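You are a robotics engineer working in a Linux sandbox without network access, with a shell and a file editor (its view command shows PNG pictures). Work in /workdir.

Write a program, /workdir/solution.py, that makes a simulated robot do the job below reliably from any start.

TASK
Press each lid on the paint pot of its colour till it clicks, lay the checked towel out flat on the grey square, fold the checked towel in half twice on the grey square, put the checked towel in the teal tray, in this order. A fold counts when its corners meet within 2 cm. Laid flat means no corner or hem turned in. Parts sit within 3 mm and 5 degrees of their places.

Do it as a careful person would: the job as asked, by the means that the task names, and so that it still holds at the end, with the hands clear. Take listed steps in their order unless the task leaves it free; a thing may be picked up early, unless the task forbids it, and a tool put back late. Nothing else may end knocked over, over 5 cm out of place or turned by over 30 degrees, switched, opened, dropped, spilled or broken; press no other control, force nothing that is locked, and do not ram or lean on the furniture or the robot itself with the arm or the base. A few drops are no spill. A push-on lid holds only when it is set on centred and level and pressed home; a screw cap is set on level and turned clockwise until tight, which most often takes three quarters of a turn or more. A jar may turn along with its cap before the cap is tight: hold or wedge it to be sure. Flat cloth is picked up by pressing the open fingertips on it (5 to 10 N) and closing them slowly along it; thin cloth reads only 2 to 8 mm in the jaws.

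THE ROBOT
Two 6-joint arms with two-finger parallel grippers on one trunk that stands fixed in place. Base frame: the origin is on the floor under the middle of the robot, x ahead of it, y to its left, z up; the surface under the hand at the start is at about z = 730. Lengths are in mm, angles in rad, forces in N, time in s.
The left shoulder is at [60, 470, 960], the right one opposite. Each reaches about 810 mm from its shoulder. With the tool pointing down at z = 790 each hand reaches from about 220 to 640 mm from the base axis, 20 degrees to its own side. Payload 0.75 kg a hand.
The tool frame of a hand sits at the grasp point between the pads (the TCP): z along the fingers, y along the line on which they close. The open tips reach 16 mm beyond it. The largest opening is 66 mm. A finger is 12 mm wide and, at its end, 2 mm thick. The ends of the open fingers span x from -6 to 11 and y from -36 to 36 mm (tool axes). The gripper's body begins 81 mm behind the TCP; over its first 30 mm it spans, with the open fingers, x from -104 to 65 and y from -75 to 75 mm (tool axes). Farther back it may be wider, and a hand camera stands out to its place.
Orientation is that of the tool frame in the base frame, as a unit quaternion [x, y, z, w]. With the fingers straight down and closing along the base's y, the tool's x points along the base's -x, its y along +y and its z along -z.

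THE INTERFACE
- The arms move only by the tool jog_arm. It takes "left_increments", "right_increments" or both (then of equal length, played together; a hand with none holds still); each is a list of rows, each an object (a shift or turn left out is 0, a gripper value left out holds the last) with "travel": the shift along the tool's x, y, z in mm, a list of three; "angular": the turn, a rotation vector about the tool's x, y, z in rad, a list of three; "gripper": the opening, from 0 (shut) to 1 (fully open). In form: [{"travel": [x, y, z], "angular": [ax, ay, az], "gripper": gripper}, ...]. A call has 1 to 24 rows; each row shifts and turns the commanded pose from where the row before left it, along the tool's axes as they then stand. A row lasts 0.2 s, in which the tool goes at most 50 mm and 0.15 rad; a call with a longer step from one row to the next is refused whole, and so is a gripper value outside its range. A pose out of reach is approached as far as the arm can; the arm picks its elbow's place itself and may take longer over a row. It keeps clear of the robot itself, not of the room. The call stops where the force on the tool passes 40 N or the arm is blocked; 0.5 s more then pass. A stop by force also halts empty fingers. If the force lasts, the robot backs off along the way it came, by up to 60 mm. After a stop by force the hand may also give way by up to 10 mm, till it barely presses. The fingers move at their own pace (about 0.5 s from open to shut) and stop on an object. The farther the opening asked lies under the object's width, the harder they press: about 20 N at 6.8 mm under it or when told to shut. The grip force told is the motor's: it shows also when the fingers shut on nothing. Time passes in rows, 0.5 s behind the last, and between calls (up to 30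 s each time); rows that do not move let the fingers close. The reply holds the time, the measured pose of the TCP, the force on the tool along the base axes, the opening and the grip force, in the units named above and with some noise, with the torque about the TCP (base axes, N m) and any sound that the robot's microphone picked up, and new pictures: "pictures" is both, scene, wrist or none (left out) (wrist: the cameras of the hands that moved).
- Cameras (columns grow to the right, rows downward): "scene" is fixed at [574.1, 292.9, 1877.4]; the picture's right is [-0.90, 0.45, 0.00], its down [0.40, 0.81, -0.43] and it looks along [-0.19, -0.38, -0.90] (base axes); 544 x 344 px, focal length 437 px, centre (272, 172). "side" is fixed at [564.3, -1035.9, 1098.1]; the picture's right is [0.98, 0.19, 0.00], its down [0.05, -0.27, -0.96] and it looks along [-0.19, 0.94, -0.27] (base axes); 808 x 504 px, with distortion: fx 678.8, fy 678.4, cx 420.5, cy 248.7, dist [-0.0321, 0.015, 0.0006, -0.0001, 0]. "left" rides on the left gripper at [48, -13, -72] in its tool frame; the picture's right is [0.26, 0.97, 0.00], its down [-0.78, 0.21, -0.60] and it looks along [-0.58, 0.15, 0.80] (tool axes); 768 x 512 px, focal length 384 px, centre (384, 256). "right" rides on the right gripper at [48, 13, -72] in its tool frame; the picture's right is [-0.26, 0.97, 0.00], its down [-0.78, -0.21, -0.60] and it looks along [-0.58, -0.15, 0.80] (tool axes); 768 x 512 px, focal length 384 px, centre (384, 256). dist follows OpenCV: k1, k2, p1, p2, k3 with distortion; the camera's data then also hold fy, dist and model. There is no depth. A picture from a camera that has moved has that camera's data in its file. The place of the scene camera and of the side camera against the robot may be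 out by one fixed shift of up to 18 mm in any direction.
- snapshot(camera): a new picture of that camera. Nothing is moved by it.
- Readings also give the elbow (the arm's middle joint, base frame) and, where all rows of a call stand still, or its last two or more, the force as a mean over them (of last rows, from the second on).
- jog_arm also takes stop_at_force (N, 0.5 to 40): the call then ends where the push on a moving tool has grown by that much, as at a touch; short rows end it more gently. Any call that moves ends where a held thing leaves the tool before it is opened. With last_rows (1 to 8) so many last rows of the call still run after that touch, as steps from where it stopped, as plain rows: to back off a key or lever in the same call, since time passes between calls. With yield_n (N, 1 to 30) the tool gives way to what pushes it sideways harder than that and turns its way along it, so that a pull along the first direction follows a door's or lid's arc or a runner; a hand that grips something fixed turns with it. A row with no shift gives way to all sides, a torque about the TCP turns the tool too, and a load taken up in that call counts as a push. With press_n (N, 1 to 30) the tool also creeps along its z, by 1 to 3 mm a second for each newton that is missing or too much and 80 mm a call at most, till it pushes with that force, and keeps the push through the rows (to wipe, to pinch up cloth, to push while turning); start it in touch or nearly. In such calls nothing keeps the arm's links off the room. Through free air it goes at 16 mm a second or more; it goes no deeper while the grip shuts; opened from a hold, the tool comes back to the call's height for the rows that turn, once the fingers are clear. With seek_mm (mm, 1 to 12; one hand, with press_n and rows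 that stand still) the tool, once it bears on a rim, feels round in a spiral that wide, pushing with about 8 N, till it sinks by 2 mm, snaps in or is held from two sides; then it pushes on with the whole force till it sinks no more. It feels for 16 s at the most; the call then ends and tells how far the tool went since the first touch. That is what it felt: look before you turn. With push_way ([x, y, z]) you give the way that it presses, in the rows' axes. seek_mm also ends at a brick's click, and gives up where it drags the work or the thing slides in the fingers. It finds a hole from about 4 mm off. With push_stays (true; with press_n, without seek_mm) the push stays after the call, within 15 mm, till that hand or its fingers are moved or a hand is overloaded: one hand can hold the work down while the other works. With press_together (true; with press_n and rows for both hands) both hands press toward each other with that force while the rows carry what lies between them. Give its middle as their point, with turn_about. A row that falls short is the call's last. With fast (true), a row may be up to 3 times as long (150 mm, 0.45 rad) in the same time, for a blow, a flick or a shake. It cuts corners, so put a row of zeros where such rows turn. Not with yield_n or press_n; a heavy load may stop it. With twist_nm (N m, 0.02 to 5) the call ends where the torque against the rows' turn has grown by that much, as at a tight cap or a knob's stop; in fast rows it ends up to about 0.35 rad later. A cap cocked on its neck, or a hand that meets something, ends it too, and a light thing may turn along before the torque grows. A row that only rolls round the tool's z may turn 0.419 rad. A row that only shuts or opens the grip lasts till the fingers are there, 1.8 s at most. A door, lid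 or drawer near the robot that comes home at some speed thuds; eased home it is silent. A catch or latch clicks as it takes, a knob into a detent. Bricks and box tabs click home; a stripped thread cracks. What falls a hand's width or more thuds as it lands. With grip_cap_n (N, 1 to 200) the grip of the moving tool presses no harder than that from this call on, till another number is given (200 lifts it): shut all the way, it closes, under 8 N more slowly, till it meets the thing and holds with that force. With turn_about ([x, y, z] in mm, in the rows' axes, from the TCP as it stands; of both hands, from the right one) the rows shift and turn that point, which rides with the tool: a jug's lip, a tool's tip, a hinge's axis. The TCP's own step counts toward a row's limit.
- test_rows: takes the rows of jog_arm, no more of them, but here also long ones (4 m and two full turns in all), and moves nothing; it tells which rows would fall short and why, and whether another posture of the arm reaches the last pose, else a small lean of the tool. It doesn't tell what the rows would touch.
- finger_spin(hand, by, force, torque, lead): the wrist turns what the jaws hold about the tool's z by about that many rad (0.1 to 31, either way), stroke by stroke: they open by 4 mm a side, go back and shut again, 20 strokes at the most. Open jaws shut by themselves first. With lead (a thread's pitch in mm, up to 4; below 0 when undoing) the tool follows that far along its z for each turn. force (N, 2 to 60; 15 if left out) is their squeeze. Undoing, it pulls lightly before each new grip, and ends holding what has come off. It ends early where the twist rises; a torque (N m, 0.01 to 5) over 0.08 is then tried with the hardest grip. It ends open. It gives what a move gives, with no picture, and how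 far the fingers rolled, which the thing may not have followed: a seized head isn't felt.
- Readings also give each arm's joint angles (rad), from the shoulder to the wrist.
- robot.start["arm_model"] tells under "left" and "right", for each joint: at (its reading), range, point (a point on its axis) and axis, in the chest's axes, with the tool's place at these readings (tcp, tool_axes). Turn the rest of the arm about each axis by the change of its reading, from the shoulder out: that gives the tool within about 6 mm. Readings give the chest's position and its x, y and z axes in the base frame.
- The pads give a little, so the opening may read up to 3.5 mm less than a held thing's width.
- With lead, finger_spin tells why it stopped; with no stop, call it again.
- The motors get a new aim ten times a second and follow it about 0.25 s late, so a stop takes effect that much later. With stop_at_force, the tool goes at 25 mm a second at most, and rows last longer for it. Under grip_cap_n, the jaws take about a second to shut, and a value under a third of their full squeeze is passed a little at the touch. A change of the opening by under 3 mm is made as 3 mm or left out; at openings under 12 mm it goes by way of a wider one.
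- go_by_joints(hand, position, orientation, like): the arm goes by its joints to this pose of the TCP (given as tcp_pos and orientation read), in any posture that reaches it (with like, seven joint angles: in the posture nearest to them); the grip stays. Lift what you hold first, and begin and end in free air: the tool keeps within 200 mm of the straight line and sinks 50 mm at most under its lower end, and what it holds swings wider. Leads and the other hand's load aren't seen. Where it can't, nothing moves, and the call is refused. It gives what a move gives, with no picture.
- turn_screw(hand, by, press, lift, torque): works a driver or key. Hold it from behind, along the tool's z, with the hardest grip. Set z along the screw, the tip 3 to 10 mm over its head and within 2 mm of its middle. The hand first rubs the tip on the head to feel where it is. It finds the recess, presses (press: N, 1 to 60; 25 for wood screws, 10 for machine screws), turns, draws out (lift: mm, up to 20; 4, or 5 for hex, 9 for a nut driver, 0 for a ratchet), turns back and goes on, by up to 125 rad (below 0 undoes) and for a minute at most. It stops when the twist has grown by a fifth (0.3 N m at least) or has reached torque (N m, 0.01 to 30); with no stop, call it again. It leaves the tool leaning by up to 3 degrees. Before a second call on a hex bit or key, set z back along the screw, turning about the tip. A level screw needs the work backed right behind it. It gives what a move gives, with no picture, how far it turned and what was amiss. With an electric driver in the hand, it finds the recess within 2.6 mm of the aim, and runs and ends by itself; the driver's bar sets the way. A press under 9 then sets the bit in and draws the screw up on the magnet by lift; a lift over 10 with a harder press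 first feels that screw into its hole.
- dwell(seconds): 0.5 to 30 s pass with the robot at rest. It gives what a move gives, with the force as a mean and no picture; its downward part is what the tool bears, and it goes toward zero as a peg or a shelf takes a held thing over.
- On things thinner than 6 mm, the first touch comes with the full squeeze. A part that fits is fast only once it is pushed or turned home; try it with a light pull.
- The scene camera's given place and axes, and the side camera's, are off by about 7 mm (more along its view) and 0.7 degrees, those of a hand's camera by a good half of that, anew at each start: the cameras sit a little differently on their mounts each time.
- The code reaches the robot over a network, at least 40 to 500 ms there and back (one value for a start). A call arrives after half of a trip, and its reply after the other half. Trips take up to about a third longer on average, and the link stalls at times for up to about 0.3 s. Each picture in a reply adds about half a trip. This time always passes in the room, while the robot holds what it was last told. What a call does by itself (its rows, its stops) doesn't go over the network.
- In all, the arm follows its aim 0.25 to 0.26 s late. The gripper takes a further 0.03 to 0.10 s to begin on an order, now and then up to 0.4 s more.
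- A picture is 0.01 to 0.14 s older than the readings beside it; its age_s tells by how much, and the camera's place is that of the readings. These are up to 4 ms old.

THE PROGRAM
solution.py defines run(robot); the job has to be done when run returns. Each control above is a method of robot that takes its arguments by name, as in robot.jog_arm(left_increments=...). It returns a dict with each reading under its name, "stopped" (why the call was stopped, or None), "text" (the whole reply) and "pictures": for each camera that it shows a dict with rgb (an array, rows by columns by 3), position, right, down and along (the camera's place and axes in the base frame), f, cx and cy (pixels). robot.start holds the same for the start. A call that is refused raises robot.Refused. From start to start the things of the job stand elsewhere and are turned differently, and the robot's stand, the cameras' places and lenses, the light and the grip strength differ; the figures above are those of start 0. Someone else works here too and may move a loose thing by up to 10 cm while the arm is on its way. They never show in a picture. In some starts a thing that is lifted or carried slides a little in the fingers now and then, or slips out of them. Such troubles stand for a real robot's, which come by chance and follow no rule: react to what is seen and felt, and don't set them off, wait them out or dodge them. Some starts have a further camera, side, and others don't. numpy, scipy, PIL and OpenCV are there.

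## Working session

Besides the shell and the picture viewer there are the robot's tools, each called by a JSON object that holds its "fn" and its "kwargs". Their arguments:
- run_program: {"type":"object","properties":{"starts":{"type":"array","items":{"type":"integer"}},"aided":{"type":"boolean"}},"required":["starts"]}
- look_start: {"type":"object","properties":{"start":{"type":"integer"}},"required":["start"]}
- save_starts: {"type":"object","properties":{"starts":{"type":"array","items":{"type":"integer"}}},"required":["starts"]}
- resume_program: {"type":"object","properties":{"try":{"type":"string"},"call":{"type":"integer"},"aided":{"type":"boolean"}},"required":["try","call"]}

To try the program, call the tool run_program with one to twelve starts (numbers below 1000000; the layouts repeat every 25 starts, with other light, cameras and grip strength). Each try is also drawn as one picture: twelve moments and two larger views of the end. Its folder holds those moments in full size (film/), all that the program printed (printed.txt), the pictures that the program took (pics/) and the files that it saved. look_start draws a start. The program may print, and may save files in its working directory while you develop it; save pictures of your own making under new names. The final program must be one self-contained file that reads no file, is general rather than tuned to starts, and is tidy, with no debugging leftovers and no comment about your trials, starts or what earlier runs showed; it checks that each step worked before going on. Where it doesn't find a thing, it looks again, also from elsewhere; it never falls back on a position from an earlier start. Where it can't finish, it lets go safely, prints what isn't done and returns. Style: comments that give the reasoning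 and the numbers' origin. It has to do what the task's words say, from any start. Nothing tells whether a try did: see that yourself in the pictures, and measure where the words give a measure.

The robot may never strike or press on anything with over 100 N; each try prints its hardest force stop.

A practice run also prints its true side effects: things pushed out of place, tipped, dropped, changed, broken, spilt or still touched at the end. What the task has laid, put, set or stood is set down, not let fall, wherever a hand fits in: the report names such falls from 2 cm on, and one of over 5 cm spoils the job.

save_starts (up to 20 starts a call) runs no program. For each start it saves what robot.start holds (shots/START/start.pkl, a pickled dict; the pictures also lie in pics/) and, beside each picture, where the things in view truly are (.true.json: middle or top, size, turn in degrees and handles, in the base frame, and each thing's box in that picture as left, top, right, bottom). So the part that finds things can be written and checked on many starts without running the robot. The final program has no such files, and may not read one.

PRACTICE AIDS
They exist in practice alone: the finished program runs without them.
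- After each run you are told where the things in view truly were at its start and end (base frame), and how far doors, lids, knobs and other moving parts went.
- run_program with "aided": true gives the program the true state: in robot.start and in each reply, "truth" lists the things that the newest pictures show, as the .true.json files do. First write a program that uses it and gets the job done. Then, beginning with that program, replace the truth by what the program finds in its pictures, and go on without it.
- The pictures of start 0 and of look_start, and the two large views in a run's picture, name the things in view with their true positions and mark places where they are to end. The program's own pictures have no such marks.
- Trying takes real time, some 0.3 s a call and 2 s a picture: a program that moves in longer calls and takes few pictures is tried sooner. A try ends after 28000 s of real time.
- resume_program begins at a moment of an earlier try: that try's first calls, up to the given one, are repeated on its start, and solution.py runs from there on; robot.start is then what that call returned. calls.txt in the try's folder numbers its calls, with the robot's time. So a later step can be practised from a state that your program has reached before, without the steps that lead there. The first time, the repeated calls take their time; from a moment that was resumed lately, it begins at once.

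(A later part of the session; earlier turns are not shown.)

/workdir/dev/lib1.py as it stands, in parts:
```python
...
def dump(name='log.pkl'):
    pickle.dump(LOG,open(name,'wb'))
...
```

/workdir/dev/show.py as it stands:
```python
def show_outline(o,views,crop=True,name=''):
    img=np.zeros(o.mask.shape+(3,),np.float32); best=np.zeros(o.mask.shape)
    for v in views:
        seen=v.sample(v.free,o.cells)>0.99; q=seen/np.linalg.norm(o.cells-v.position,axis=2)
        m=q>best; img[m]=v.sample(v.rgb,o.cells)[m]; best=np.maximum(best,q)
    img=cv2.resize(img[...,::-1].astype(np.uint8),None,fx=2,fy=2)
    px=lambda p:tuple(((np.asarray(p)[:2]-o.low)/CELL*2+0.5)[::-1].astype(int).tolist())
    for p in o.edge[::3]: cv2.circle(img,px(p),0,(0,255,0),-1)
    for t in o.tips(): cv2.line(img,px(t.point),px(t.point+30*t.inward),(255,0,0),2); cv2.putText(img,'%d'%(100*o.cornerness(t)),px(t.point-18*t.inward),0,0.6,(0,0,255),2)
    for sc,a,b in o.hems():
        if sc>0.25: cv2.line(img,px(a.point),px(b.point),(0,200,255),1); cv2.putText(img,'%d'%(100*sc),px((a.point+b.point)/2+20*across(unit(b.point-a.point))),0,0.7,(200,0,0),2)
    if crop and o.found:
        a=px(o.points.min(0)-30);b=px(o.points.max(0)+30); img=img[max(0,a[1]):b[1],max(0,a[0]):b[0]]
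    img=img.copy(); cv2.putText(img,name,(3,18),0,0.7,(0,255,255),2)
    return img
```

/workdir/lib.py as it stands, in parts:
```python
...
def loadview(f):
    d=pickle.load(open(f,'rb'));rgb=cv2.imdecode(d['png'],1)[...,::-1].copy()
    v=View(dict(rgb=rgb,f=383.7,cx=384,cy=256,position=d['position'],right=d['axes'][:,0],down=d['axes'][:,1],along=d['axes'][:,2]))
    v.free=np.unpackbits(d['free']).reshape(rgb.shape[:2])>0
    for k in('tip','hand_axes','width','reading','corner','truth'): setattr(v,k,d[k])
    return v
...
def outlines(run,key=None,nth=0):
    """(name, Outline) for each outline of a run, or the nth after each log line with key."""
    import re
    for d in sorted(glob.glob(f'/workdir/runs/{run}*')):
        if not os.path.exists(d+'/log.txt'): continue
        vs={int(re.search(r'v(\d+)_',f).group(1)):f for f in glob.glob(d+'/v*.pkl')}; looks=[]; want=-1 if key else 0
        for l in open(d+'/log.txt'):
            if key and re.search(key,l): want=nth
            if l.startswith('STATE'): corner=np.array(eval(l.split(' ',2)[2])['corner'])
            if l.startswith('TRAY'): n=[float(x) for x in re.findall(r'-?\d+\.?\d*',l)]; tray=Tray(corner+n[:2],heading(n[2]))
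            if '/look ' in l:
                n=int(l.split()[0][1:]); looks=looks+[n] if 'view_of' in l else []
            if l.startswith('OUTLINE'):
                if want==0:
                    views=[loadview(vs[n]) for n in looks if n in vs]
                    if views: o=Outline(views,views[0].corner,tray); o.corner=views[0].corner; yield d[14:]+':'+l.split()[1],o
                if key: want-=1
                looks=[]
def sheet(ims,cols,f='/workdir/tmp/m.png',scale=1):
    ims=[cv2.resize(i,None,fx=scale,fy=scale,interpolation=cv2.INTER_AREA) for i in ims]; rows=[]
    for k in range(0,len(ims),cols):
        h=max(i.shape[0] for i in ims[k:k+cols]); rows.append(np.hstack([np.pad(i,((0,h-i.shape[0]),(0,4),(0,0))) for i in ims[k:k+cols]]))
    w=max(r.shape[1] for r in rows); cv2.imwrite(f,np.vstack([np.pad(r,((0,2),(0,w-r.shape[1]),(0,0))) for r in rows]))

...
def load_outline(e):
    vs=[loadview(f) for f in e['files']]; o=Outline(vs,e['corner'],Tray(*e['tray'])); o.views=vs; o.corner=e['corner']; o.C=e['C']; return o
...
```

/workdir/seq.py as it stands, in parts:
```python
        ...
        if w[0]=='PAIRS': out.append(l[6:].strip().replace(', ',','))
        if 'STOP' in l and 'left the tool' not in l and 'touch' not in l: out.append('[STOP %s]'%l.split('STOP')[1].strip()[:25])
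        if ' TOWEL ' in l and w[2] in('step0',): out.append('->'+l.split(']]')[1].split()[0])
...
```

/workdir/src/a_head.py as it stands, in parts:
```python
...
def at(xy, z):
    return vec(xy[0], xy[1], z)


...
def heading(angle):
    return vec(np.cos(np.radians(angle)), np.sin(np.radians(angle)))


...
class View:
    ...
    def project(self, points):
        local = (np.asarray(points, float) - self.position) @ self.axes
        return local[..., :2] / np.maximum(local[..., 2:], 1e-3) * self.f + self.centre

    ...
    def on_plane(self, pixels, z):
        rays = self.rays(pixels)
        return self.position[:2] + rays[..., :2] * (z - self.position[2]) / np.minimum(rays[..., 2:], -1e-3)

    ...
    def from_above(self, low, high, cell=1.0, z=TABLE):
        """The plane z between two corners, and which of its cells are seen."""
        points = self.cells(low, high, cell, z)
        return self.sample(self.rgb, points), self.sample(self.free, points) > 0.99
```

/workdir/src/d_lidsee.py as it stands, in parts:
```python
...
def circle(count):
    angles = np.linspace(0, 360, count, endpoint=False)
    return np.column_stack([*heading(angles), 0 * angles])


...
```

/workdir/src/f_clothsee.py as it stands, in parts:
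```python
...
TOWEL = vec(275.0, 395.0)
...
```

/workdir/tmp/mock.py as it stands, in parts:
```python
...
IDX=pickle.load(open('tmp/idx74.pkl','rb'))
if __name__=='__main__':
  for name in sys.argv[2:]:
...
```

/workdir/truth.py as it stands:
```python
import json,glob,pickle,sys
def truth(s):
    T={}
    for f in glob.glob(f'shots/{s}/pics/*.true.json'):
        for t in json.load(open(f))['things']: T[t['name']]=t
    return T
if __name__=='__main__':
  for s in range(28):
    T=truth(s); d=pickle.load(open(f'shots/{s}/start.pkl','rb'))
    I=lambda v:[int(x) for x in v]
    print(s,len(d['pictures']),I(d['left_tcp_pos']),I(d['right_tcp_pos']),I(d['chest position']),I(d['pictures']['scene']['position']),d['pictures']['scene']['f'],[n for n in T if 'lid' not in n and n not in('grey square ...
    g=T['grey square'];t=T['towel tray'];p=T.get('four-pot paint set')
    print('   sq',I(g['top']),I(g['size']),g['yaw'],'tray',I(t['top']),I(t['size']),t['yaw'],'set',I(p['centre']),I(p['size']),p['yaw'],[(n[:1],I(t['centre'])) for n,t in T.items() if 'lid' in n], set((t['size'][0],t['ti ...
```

```bash
cd /workdir && sed -i "s/if 'STOP' in l and 'left the tool' not in l and 'touch' not in l/if 'STOP' in l and 'left the tool' not in l and 'touch' not in l and 'the tool cha' not in l/" seq.py; for s in 122 129 146 106 110 113 116 148 132 109 111; do echo "== $s"; awk '/TOWEL step0/{last=$0} /SHAPE/{sh=$0} /HALFWAY/{print last; print sh; print; on=1} on&&/TOWEL (step|hanging|hooked)|MIDDLE|SHAPE \[137/{print} /HEMS/{on=0}' runs/080_start$s/log.txt | sed 's/ edges.*//; s/TOWEL //; s/, /,/g' | cut -c1-150; done
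```

```text
== 122
#424 step0 [[31,469,3],[294,444,19],[274,57,1],[2,82,1]] 0.98 749.0
SHAPE [275. 395.] off [-3.6 -5.8 -0.  -0.9] dent 6.3 wave 5.5 area 0.99 [ 4.1 56.5] [307.9 471.9]
HALFWAY -4.9
MIDDLE left first -2.1 tip -5.2
MIDDLE left first -5.0 tip -2.6
#460 hanging [[171,459,16],[201,447,29],[150,66,14],[148,67,13]] 0.12 882.0
#468 step1 [[171,446,1],[166,438,20],[174,50,1],[170,50,1]] 0.51 750.0
SHAPE [137.5 395. ] off [-2.7 -0.2  4.  -6.7] dent 9.6 wave 6.2 area 0.99 [43.7 49. ] [186.4 450.4]
#487 hooked [[162,137,20],[148,66,6],[175,56,2],[171,56,1]] 0.26 767.0
#494 step2 [[171,77,18],[153,66,5],[180,56,2],[176,56,1]] 0.27 754.0
SHAPE [137.5 197.5] off [3.7 0.5 3.1 3.6] dent 6.5 wave 5.5 area 1.04 [42.5 56.5] [189.  258.9]
#530 step3 [[413,-161,19],[407,-172,9],[419,-173,6],[417,-174,5]] 0.26 756.0
SHAPE [137.5 197.5] off [-1.9  1.7 -1.4  4.1] dent 6.9 wave 3.5 area 1.03 [ 270.5 -181.4] [424.9  23.5]
#537 step3 [[413,-161,19],[407,-172,9],[419,-173,6],[417,-174,5]] 0.26 756.0
== 129
#371 step0 [[312,425,5],[38,418,1],[38,35,8],[308,32,1]] 0.99 738.0
SHAPE [275. 395.] off [-8.5  2.4 -0.8  2.4] dent 7.9 wave 4.8 area 1.00 [36.5 31. ] [318.5 428.5]
HALFWAY 4.9
MIDDLE left first -1.0 tip -1.5
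MIDDLE right first -3.7 tip -0.0
#398 hanging [[186,425,17],[182,414,22],[172,33,20],[184,40,21]] 0.12 886.0
#406 step1 [[177,413,14],[164,402,10],[172,18,1],[174,22,2]] 0.5 747.0
SHAPE [137.5 395. ] off [-0.9 -1.3  2.  -3.9] dent 11.4 wave 6.4 area 1.00 [43.  17.5] [186.5 419.5]
#425 hooked [[179,43,9],[173,62,10],[171,31,1],[174,35,2]] 0.26 757.0
#432 step2 [[185,45,8],[179,64,9],[177,34,1],[180,38,2]] 0.27 756.0
SHAPE [137.5 197.5] off [2.5 8.5 9.  4. ] dent 10.2 wave 6.5 area 1.09 [45.5 32.5] [194.  240.8]
#469 step3 [[437,-279,11],[437,-258,11],[430,-280,5],[438,-283,5]] 0.26 786.0
SHAPE [137.5 197.5] off [-5.6  0.1  7.6  6.1] dent 11.4 wave 7.5 area 1.03 [ 315.8 -283.8] [467.7 -71.1]
#476 step3 [[437,-279,11],[437,-258,11],[430,-280,5],[438,-283,5]] 0.26 786.0
== 146
#232 step0 [[14,43,2],[284,51,1],[283,448,1],[6,436,7]] 1.0 741.0
SHAPE [275. 395.] off [-1.3 -7.5  2.8  3.7] dent 5.3 wave 2.5 area 1.00 [ 9.5 43. ] [290.  449.5]
HALFWAY -4.9
MIDDLE left first -4.7 tip -2.5
MIDDLE left first -2.8 tip -0.3
#270 hanging [[154,41,14],[153,50,13],[151,443,18],[128,435,20]] 0.12 885.0
#278 step1 [[169,14,3],[174,20,2],[179,416,3],[173,410,1]] 0.51 747.0
SHAPE [137.5 395. ] off [ 3.4 -8.5  6.7 -3.4] dent 6.9 wave 7.5 area 0.99 [45.2 16. ] [186.5 419.4]
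#297 hooked [[169,14,3],[174,20,2],[175,18,16],[158,41,19]] 0.26 762.0
#304 step2 [[174,18,3],[179,24,2],[180,22,15],[162,45,19]] 0.26 761.0
SHAPE [137.5 197.5] off [ 0.2 -0.5  7.9 -0.7] dent 4.5 wave 3.9 area 1.04 [50.5 19. ] [195. 223.]
#339 step3 [[443,-248,9],[448,-260,9],[453,-260,14],[440,-228,13]] 0.26 768.0
SHAPE [137.5 197.5] off [ 1.5 -8.1 10.2  5.5] dent 6.6 wave 4.7 area 1.03 [ 338.  -261.5] [492.5 -38.1]
#346 step3 [[443,-248,9],[448,-260,9],[453,-260,14],[440,-228,13]] 0.26 768.0
== 106
#272 step0 [[302,19,6],[29,44,7],[56,434,3],[305,387,1]] 0.97 743.0
SHAPE [275. 395.] off [-2.2  1.3 -7.8 -5.9] dent 14.9 wave 7.3 area 0.99 [29.5 17.5] [327.2 432.4]
HALFWAY 4.9
MIDDLE left first -0.3 tip -0.7
MIDDLE right first -3.4 tip -0.2
#296 hanging [[171,30,18],[155,43,17],[192,432,42],[187,405,31]] 0.15 884.0
#304 step1 [[172,22,5],[165,33,1],[144,425,1],[149,397,1]] 0.5 749.0
SHAPE [137.5 395. ] off [-7.9 -2.  10.1 -7.8] dent 25.9 wave 12.5 area 0.97 [30.5 22. ] [180.5 424. ]
== 110
#463 step0 [[6,414,2],[281,423,12],[294,32,1],[24,30,8]] 0.97 742.0
SHAPE [275. 395.] off [-7.3 -6.8  4.   1.6] dent 3.6 wave 8.5 area 1.00 [ 4.  26.5] [295.5 430. ]
HALFWAY -4.9
MIDDLE left first -2.0 tip -3.6
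MIDDLE left first -4.3 tip 0.4
#499 hanging [[143,421,17],[174,415,24],[177,28,15],[156,31,13]] 0.13 883.0
#507 step1 [[175,414,1],[177,407,15],[169,17,5],[170,18,1]] 0.5 745.0
SHAPE [137.5 395. ] off [-1.1 -2.2  9.   3.4] dent 6.1 wave 3.3 area 1.02 [36.5 13.1] [182.  419.2]
#530 step2 [[178,395,1],[175,398,10],[169,17,5],[170,18,1]] 0.48 751.0
SHAPE [137.5 395. ] off [-25.6  -3.5  -3.9   7.6] dent 13.9 wave 10.5 area 0.98 [36.8 14.5] [192.5 403. ]
== 113
#288 step0 [[20,26,3],[289,38,1],[282,432,3],[10,420,9]] 0.99 739.0
SHAPE [275. 395.] off [-1.  -4.5  2.6  2. ] dent 6.0 wave 2.2 area 1.01 [11. 25.] [296.  435.8]
HALFWAY -4.9
MIDDLE left first -3.2 tip -0.6
MIDDLE left first -1.9 tip -0.5
#326 hanging [[143,29,15],[154,38,20],[157,428,24],[133,422,23]] 0.13 887.0
#334 step1 [[166,13,1],[171,20,1],[178,414,10],[177,410,1]] 0.51 748.0
SHAPE [137.5 395. ] off [-1.4 -5.9  6.7 -3. ] dent 11.9 wave 6.1 area 0.99 [47.  14.6] [188.  419.5]
#355 hooked [[167,14,1],[173,22,1],[167,20,10],[164,56,19]] 0.27 765.0
#362 step2 [[175,17,1],[182,24,1],[175,23,11],[163,57,19]] 0.26 762.0
SHAPE [137.5 197.5] off [ 4.4 -7.3 21.7 -3. ] dent 11.8 wave 5.1 area 1.03 [54.3 17.5] [191.  233.5]
== 116
#205 step0 [[279,3,1],[9,34,16],[28,407,6],[293,395,1]] 0.98 746.0
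SHAPE [275. 395.] off [-15.4  -0.3  -6.1   3.1] dent 15.1 wave 10.0 area 0.98 [3.8 1. ] [301.9 409. ]
HALFWAY 4.9
MIDDLE left first -5.8 tip -0.3
MIDDLE right first 2.9 tip -2.5
#233 hanging [[152,8,23],[129,19,26],[160,403,17],[169,399,19]] 0.13 889.0
#241 step1 [[172,18,5],[152,38,1],[168,415,1],[172,409,1]] 0.5 747.0
SHAPE [137.5 395. ] off [-12.2  -1.3   6.4  -3. ] dent 17.0 wave 8.6 area 0.98 [38.5 16. ] [185. 416.]
#347 step0 [[285,14,1],[19,36,12],[32,414,2],[303,407,1]] 0.98 742.0
SHAPE [275. 395.] off [-11.4  -4.6  -1.8   6.3] dent 11.0 wave 6.3 area 0.99 [14.  11.6] [307.8 413.5]
HALFWAY 4.9
MIDDLE left first -2.7 tip -2.3
MIDDLE right first 3.1 tip -1.5
#373 hanging [[163,18,22],[141,21,26],[163,411,15],[171,410,14]] 0.11 890.0
#381 step1 [[174,23,9],[152,37,1],[171,418,1],[177,415,1]] 0.5 748.0
SHAPE [137.5 395. ] off [-3.8 -4.1  6.3 -6.1] dent 11.2 wave 10.2 area 0.98 [40.4 17.5] [185. 418.]
#401 hooked [[176,27,9],[153,40,1],[162,55,15],[163,28,16]] 0.26 764.0
#408 step2 [[180,30,9],[158,43,1],[169,57,9],[167,31,16]] 0.27 760.0
SHAPE [137.5 197.5] off [  7.6 -13.9   6.6  10. ] dent 10.5 wave 5.5 area 1.04 [42.5 25. ] [189.4 230.5]
== 148
#230 step0 [[21,42,1],[286,21,2],[322,415,1],[48,432,8]] 1.0 738.0
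SHAPE [275. 395.] off [ 4.3 -3.5  1.  -1.8] dent 6.9 wave 3.4 area 1.01 [20.  17.8] [321.8 432.9]
HALFWAY -4.9
MIDDLE left first -1.2 tip -1.5
MIDDLE left first -3.9 tip -2.4
#277 hanging [[115,-17,48],[145,6,31],[141,386,15],[138,375,15]] 0.16 886.0
#285 step1 [[139,13,1],[161,26,3],[171,419,2],[171,408,1]] 0.51 749.0
SHAPE [137.5 395. ] off [-0.6 -2.4 14.4 -2.3] dent 20.5 wave 16.8 area 1.01 [27.5 11.5] [182. 418.]
#550 step0 [[16,50,4],[283,17,1],[334,408,4],[60,437,1]] 0.99 738.0
SHAPE [275. 395.] off [ 2.5 -5.8  0.8 -0.1] dent 4.9 wave 4.1 area 1.00 [15.6 16. ] [336.5 435.4]
HALFWAY -4.9
MIDDLE left first -2.6 tip -0.7
MIDDLE left first -3.4 tip -3.8
#597 hanging [[129,-18,44],[125,-7,27],[172,382,14],[157,374,12]] 0.14 885.0
#605 step1 [[144,18,4],[164,23,1],[176,419,6],[174,413,1]] 0.51 749.0
SHAPE [137.5 395. ] off [-5.7 -1.3 10.4 -5.9] dent 13.4 wave 13.7 area 1.00 [27.5 16.2] [184.9 419.5]
#624 hooked [[145,16,3],[166,20,1],[153,4,9],[153,30,14]] 0.26 762.0
#631 step2 [[147,19,2],[168,23,1],[155,7,9],[157,33,14]] 0.26 761.0
SHAPE [137.5 197.5] off [ 1.1 -3.3 13.9 -2.2] dent 10.0 wave 6.7 area 1.02 [32.9  5.5] [189.3 223. ]
== 132
#518 step0 [[289,61,1],[19,83,11],[36,466,4],[308,457,1]] 1.0 741.0
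SHAPE [275. 395.] off [ 0.1 -1.1  0.2 -2.3] dent 6.8 wave 3.4 area 1.00 [17. 61.] [309.5 468.5]
HALFWAY 4.9
MIDDLE left first -2.1 tip -0.7
MIDDLE left first -2.9 tip -2.2
#556 hanging [[169,62,19],[147,71,22],[181,457,15],[185,456,18]] 0.11 885.0
#564 step1 [[172,69,6],[163,71,1],[172,466,1],[174,464,2]] 0.51 746.0
SHAPE [137.5 395. ] off [-6.5 -1.5  5.7 -0.6] dent 9.8 wave 8.0 area 1.00 [39.6 68.5] [183.9 469. ]
#583 hooked [[173,78,5],[167,78,1],[166,93,18],[170,90,15]] 0.27 750.0
#590 step2 [[178,81,5],[172,81,1],[170,95,16],[174,92,15]] 0.26 747.0
SHAPE [137.5 197.5] off [5.6 2.9 3.4 5.1] dent 6.8 wave 2.0 area 1.07 [38.2 77.8] [187.9 281.5]
#627 step3 [[450,-146,13],[442,-147,5],[438,-138,22],[444,-144,17]] 0.26 756.0
SHAPE [137.5 197.5] off [-2.1  2.4  0.9  6.5] dent 8.5 wave 3.9 area 1.04 [ 286.1 -171. ] [457.1  44.5]
#634 step3 [[450,-146,13],[442,-147,5],[438,-138,22],[444,-144,17]] 0.26 756.0
== 109
#365 step0 [[338,412,1],[67,442,6],[22,59,1],[295,24,1]] 0.99 739.0
SHAPE [275. 395.] off [-6.2  1.8 -0.2 -1.4] dent 7.7 wave 5.4 area 1.00 [23.5 23.6] [341.3 444.9]
HALFWAY 4.9
MIDDLE left first -5.4 tip -0.1
MIDDLE right first -1.8 tip -0.1
#388 hanging [[212,425,15],[202,423,13],[160,33,23],[163,40,21]] 0.11 889.0
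#396 step1 [[175,413,5],[174,412,1],[170,17,2],[174,23,2]] 0.5 747.0
SHAPE [137.5 395. ] off [ 0.2 -4.   1.8 -4. ] dent 8.2 wave 7.8 area 0.99 [38.  17.5] [183.9 417.4]
#415 hooked [[170,17,7],[166,24,18],[170,17,2],[173,20,5]] 0.26 752.0
#422 step2 [[172,20,6],[169,26,16],[171,21,2],[175,24,5]] 0.26 750.0
SHAPE [137.5 197.5] off [ 2.6  5.7 -0.6  3.1] dent 7.4 wave 2.5 area 1.05 [35.  17.6] [187.5 220. ]
#445 step3 [[175,41,12],[171,45,19],[172,41,6],[178,45,6]] 0.26 749.0
SHAPE [137.5 197.5] off [ 4.   5.1 -3.   3.8] dent 6.1 wave 3.4 area 1.05 [38.8 38.5] [191. 238.]
#481 step3 [[442,-245,12],[437,-245,25],[435,-238,5],[444,-244,10]] 0.26 757.0
SHAPE [137.5 197.5] off [ 4.1 -0.7 -2.2  5.8] dent 9.0 wave 5.9 area 1.04 [ 318.5 -247.8] [465. -44.]
#488 step3 [[442,-245,12],[437,-245,25],[435,-238,5],[444,-244,10]] 0.26 757.0
== 111
#230 step0 [[20,24,1],[290,13,3],[298,403,1],[25,402,2]] 0.97 738.0
SHAPE [275. 395.] off [-11.2  -3.8  -6.3   2.9] dent 8.9 wave 6.1 area 0.99 [23.  11.6] [309.5 404.5]
HALFWAY -4.9
MIDDLE left first -7.4 tip 1.1
MIDDLE right first -6.8 tip -0.4
#257 hanging [[160,11,25],[169,15,28],[166,405,19],[155,401,19]] 0.13 891.0
#265 step1 [[168,16,4],[169,18,5],[178,409,5],[170,409,1]] 0.49 748.0
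SHAPE [137.5 395. ] off [-11.   -8.4   3.1  -3.3] dent 13.2 wave 10.4 area 0.96 [45.5 16. ] [192.5 412. ]
#284 hooked [[169,14,4],[171,15,6],[170,10,13],[162,20,18]] 0.26 755.0
#291 step2 [[175,16,4],[176,17,6],[176,11,11],[172,21,18]] 0.27 752.0
SHAPE [137.5 197.5] off [ 0.2  1.   5.8 -1.5] dent 10.9 wave 4.2 area 1.03 [48.5  8.5] [199.9 215.5]
#322 step3 [[467,-208,7],[469,-212,8],[464,-216,9],[462,-204,21]] 0.26 758.0
SHAPE [137.5 197.5] off [-2.  -3.7  1.   5. ] dent 6.1 wave 4.3 area 1.02 [ 323.3 -218. ] [476.4 -14. ]
#329 step3 [[467,-208,7],[469,-212,8],[464,-216,9],[462,-204,21]] 0.26 758.0
```

```bash
cd /workdir && cat foldsheet.py; cat shp.py; cat tmp/crop.py
```

```text
import sys,glob,re
from mont import mont
fs=[];ls=[]
for d in sorted(glob.glob(f'/workdir/runs/{sys.argv[1]}_start*')):
    n=0; want=None
    for l in open(d+'/log.txt'):
        w=l.split()
        if not w: continue
        if w[0]=='OUTLINE':
            n=int(w[1])
            if want: fs.append(f'{d}/o{n:03d}.png'); ls.append(d[-3:]+f' #{n} '+want); want=None
        if w[0]=='HALFWAY' and len(sys.argv)>4: fs.append(f'{d}/o{n:03d}.png'); ls.append(d[-3:]+f' #{n} flat')
        if w[0]=='PAIRS': want=l[10:].strip().replace(', ',',')
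mont(fs,'/workdir/tmp/m.png',int(sys.argv[2]),float(sys.argv[3]),ls)
import sys,glob,re
# each fold/store result with the outline measures that followed
for d in sorted(sum([glob.glob(f'/workdir/runs/{r}_start*') for r in sys.argv[1].split(',')],[])):
    last=None
    for l in open(d+'/log.txt'):
        if ' TOWEL step' in l: tr=l
        if l.startswith('PAIRS') and 'step25' not in l: last=l.strip()
        if l.startswith('OUTLINE'): n=l.split()[1]
        if l.startswith('HEMS'): 
            if last: print(d[-8:],last[6:],'no shape')
            last=None
        if l.startswith('SHAPE') and last:
            if len(sys.argv)<3 or sys.argv[2] in last: print(d[-8:],'#'+n,last[6:],l[6:].split('area')[0],re.search(r'\[\[.*\]\]',tr).group(0))
            last=None
import sys; sys.path.insert(0,'/workdir')
from lib import *
import re
# crops round true corner k in all views of a start between calls a and b
def crops(d,k,a,b,half=45):
    out=[]; C=None; T=[]
    for l in open(d+'/log.txt'):
        if ' TOWEL ' in l: T.append((int(l.split()[0][1:]),np.array(eval(re.search(r'\[\[.*\]\]',l).group(0)))))
    for f in sorted(glob.glob(d+'/v*.pkl')):
        n=int(re.search(r'v(\d+)_',f).group(1))
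        if not a<=n<=b: continue
        v=loadview(f); t=v.truth.get('checked towel')
        if t is None: continue
        sq=v.truth['grey square']['top']; c=np.array(t['own_corners'][k])+at(v.corner+SQUARE/2-sq[:2],0)
        uv=v.project(c); dist=norm(c-v.position); r=int(half*v.f/dist)
        if not(10<uv[0]<758 and 10<uv[1]<502) or not v.free[int(uv[1]),int(uv[0])] or dist>620: continue
        img=cv2.getRectSubPix(v.rgb[...,::-1].copy(),(2*r,2*r),tuple(map(float,uv))); img=cv2.resize(img,(220,220),interpolation=cv2.INTER_CUBIC)
        cv2.circle(img,(110,110),3,(255,0,0),-1); cv2.putText(img,'%s #%d z%d'%(d[-3:],n,c[2]-730),(3,14),0,0.5,(0,255,255),1); out.append(img)
    return out
ims=[]
for a in sys.argv[1:]:
    s,k,x,y=a.split(':'); ims+=crops('runs/079_start'+s,int(k),int(x),int(y))[:16]
sheet(ims,8)
```

```bash
cd /workdir && cat > tmp/fs.py <<'EOF'
import sys; sys.path.insert(0,'/workdir')
from lib import *
import re
def story(d):
    vs={int(re.search(r'v(\d+)_',f).group(1)):f for f in glob.glob(d+'/v*.pkl')}; looks=[]; C=None; note=''; res=[]; tray=None
    for l in open(d+'/log.txt'):
        if l.startswith('STATE'): corner=np.array(eval(l.split(' ',2)[2])['corner'])
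        if l.startswith('TRAY'): n=[float(x) for x in re.findall(r'-?\d+\.?\d*',l)]; tray=(corner+n[:2],heading(n[2]))
        if ' TOWEL ' in l: C=np.array(eval(re.search(r'\[\[.*\]\]',l).group(0))); note=l.split()[2]; nt=int(l.split()[0][1:])
        if '/look ' in l:
            n=int(l.split()[0][1:]); looks=looks+[n] if 'view_of' in l else []
        if l.startswith('OUTLINE'):
            res.append(dict(name=d[14:].replace('_start','s')+':'+l.split()[1],files=[vs[n] for n in looks if n in vs],corner=corner,tray=tray,C=C,note=note,next=''))
            looks=[]; note=''
        if l.startswith('HALFWAY'): res[-1]['next']='fold'
    return res
IDX={e['name']:e for r in('079','080') for d in sorted(glob.glob(f'/workdir/runs/{r}_start*')) for e in story(d)}
pickle.dump(IDX,open('/workdir/tmp/idx80.pkl','wb'))
print(len(IDX))
EOF
python3 tmp/fs.py; cat > tmp/sh1.py <<'EOF'
import sys; sys.path.insert(0,'/workdir')
from lib import *
IDX=pickle.load(open('/workdir/tmp/idx80.pkl','rb'))
def top(e,scale=1.6,pad=22,mark=True,lo=None,hi=None):
    vs=[loadview(f) for f in e['files']]; o=load_outline(e)
    lo=o.points.min(0)-pad if lo is None else lo; hi=o.points.max(0)+pad if hi is None else hi
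    v=vs[0]; img,seen=v.from_above(lo,hi,1/scale,733.)
    for w in vs[1:]:
        i2,s2=w.from_above(lo,hi,1/scale,733.); img[~seen]=i2[~seen]; seen|=s2
    img=np.ascontiguousarray(img[...,::-1].clip(0,255).astype(np.uint8))
    if mark:
        for k,c in enumerate(e['C']):
            p=at(c[:2]+e['corner'],730+c[2]); q=v.on_plane(v.project(p),733.); q=((q-lo)*scale)[::-1].astype(int).tolist()
            cv2.circle(img,q,3,[(255,0,0),(0,200,0),(0,255,255),(255,0,255)][k],-1)
    cv2.putText(img,e['name'][3:],(3,16),0,0.55,(0,255,255),2)
    return img
if __name__=='__main__':
    es=[e for n,e in IDX.items() if n.startswith(sys.argv[1]) and (e['note']==sys.argv[2] or e['next']==sys.argv[2])]
    sheet([top(e,float(sys.argv[4])) for e in es],int(sys.argv[3]))
EOF
python3 tmp/sh1.py 080 step1 3 1.25
```

```text
800
```

View /workdir/tmp/m.png

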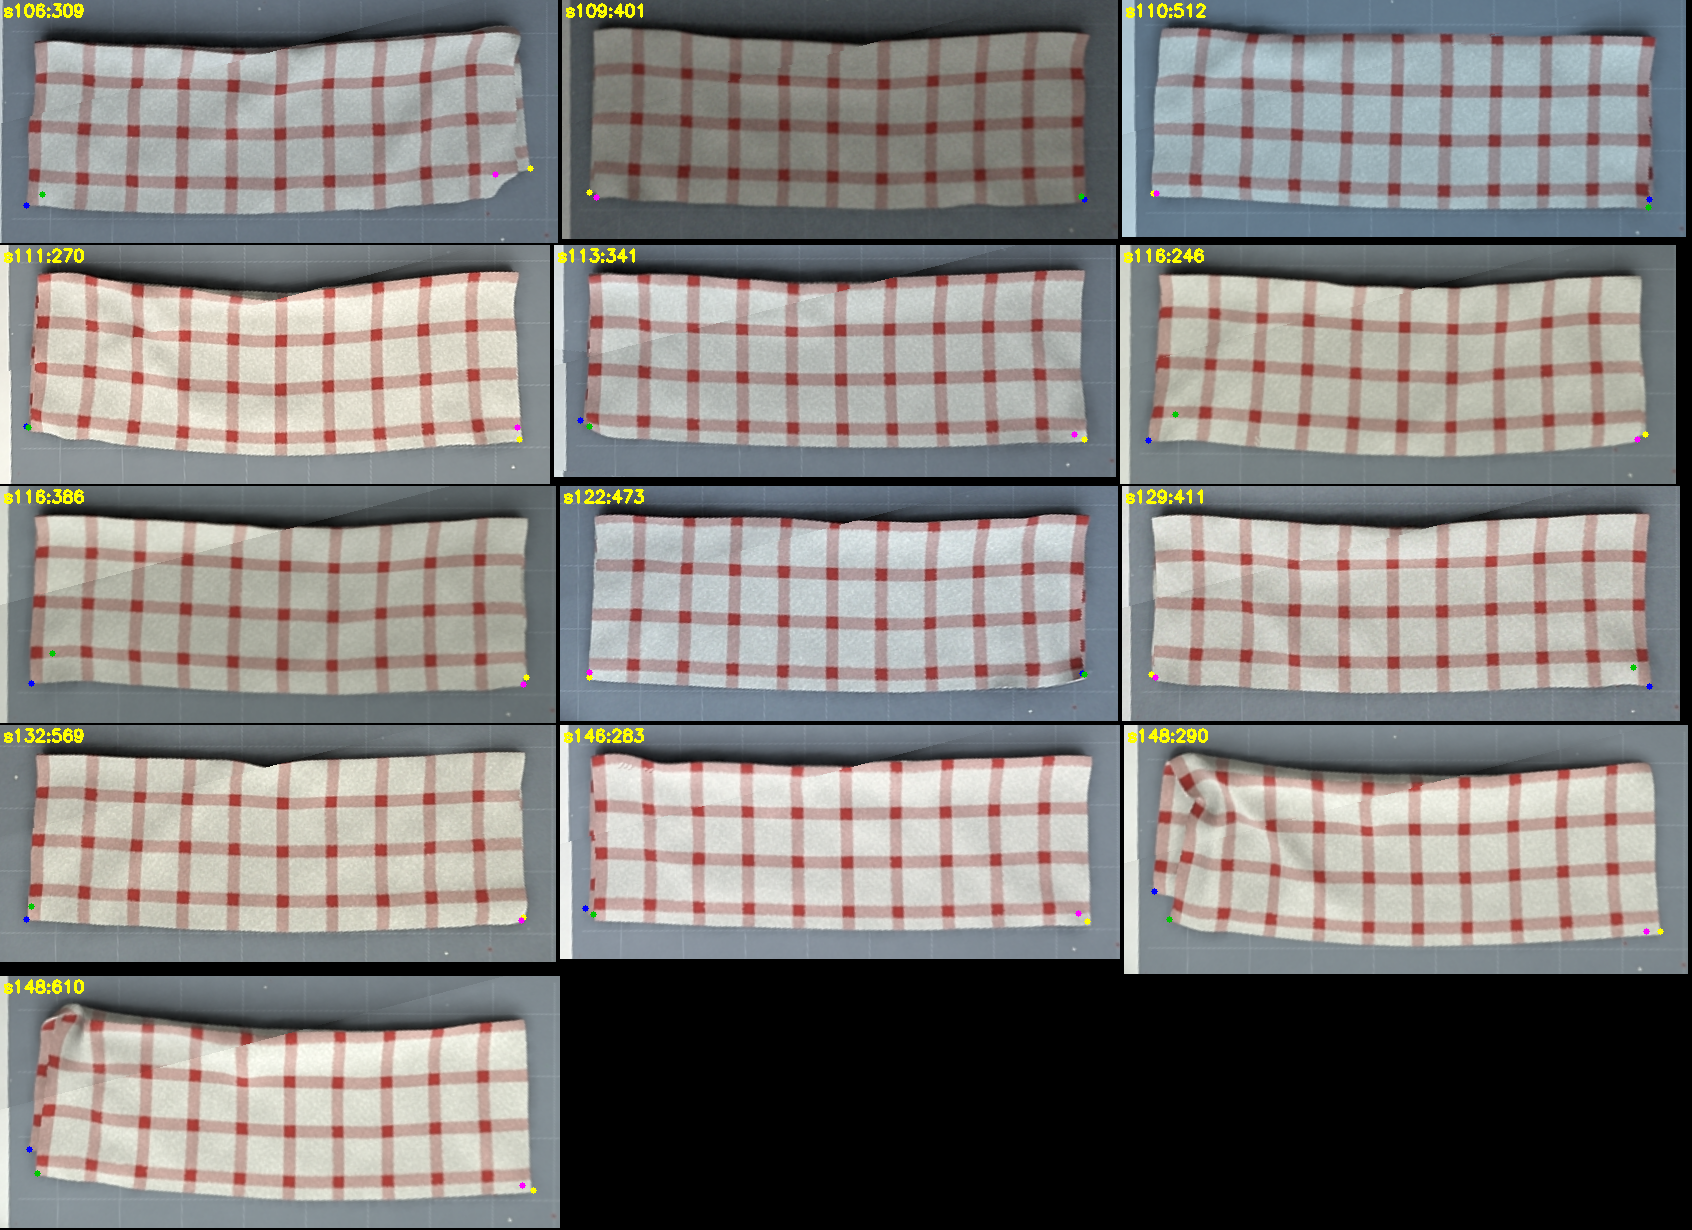

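```bash
cd /workdir && python3 - <<'EOF'
import sys; sys.argv=['x']
exec(open('/workdir/tmp/sh1.py').read().split("if __name__")[0])
es=[e for n,e in IDX.items() if e['note']=='step2']
ims=[]
for e in es:
    try:
        im=top(e,1.6)
        if im.shape[1]<520: ims.append(im)
    except Exception as x: print(e['name'],x)
sheet(ims,4)
EOF
```

```text
(no output)
```

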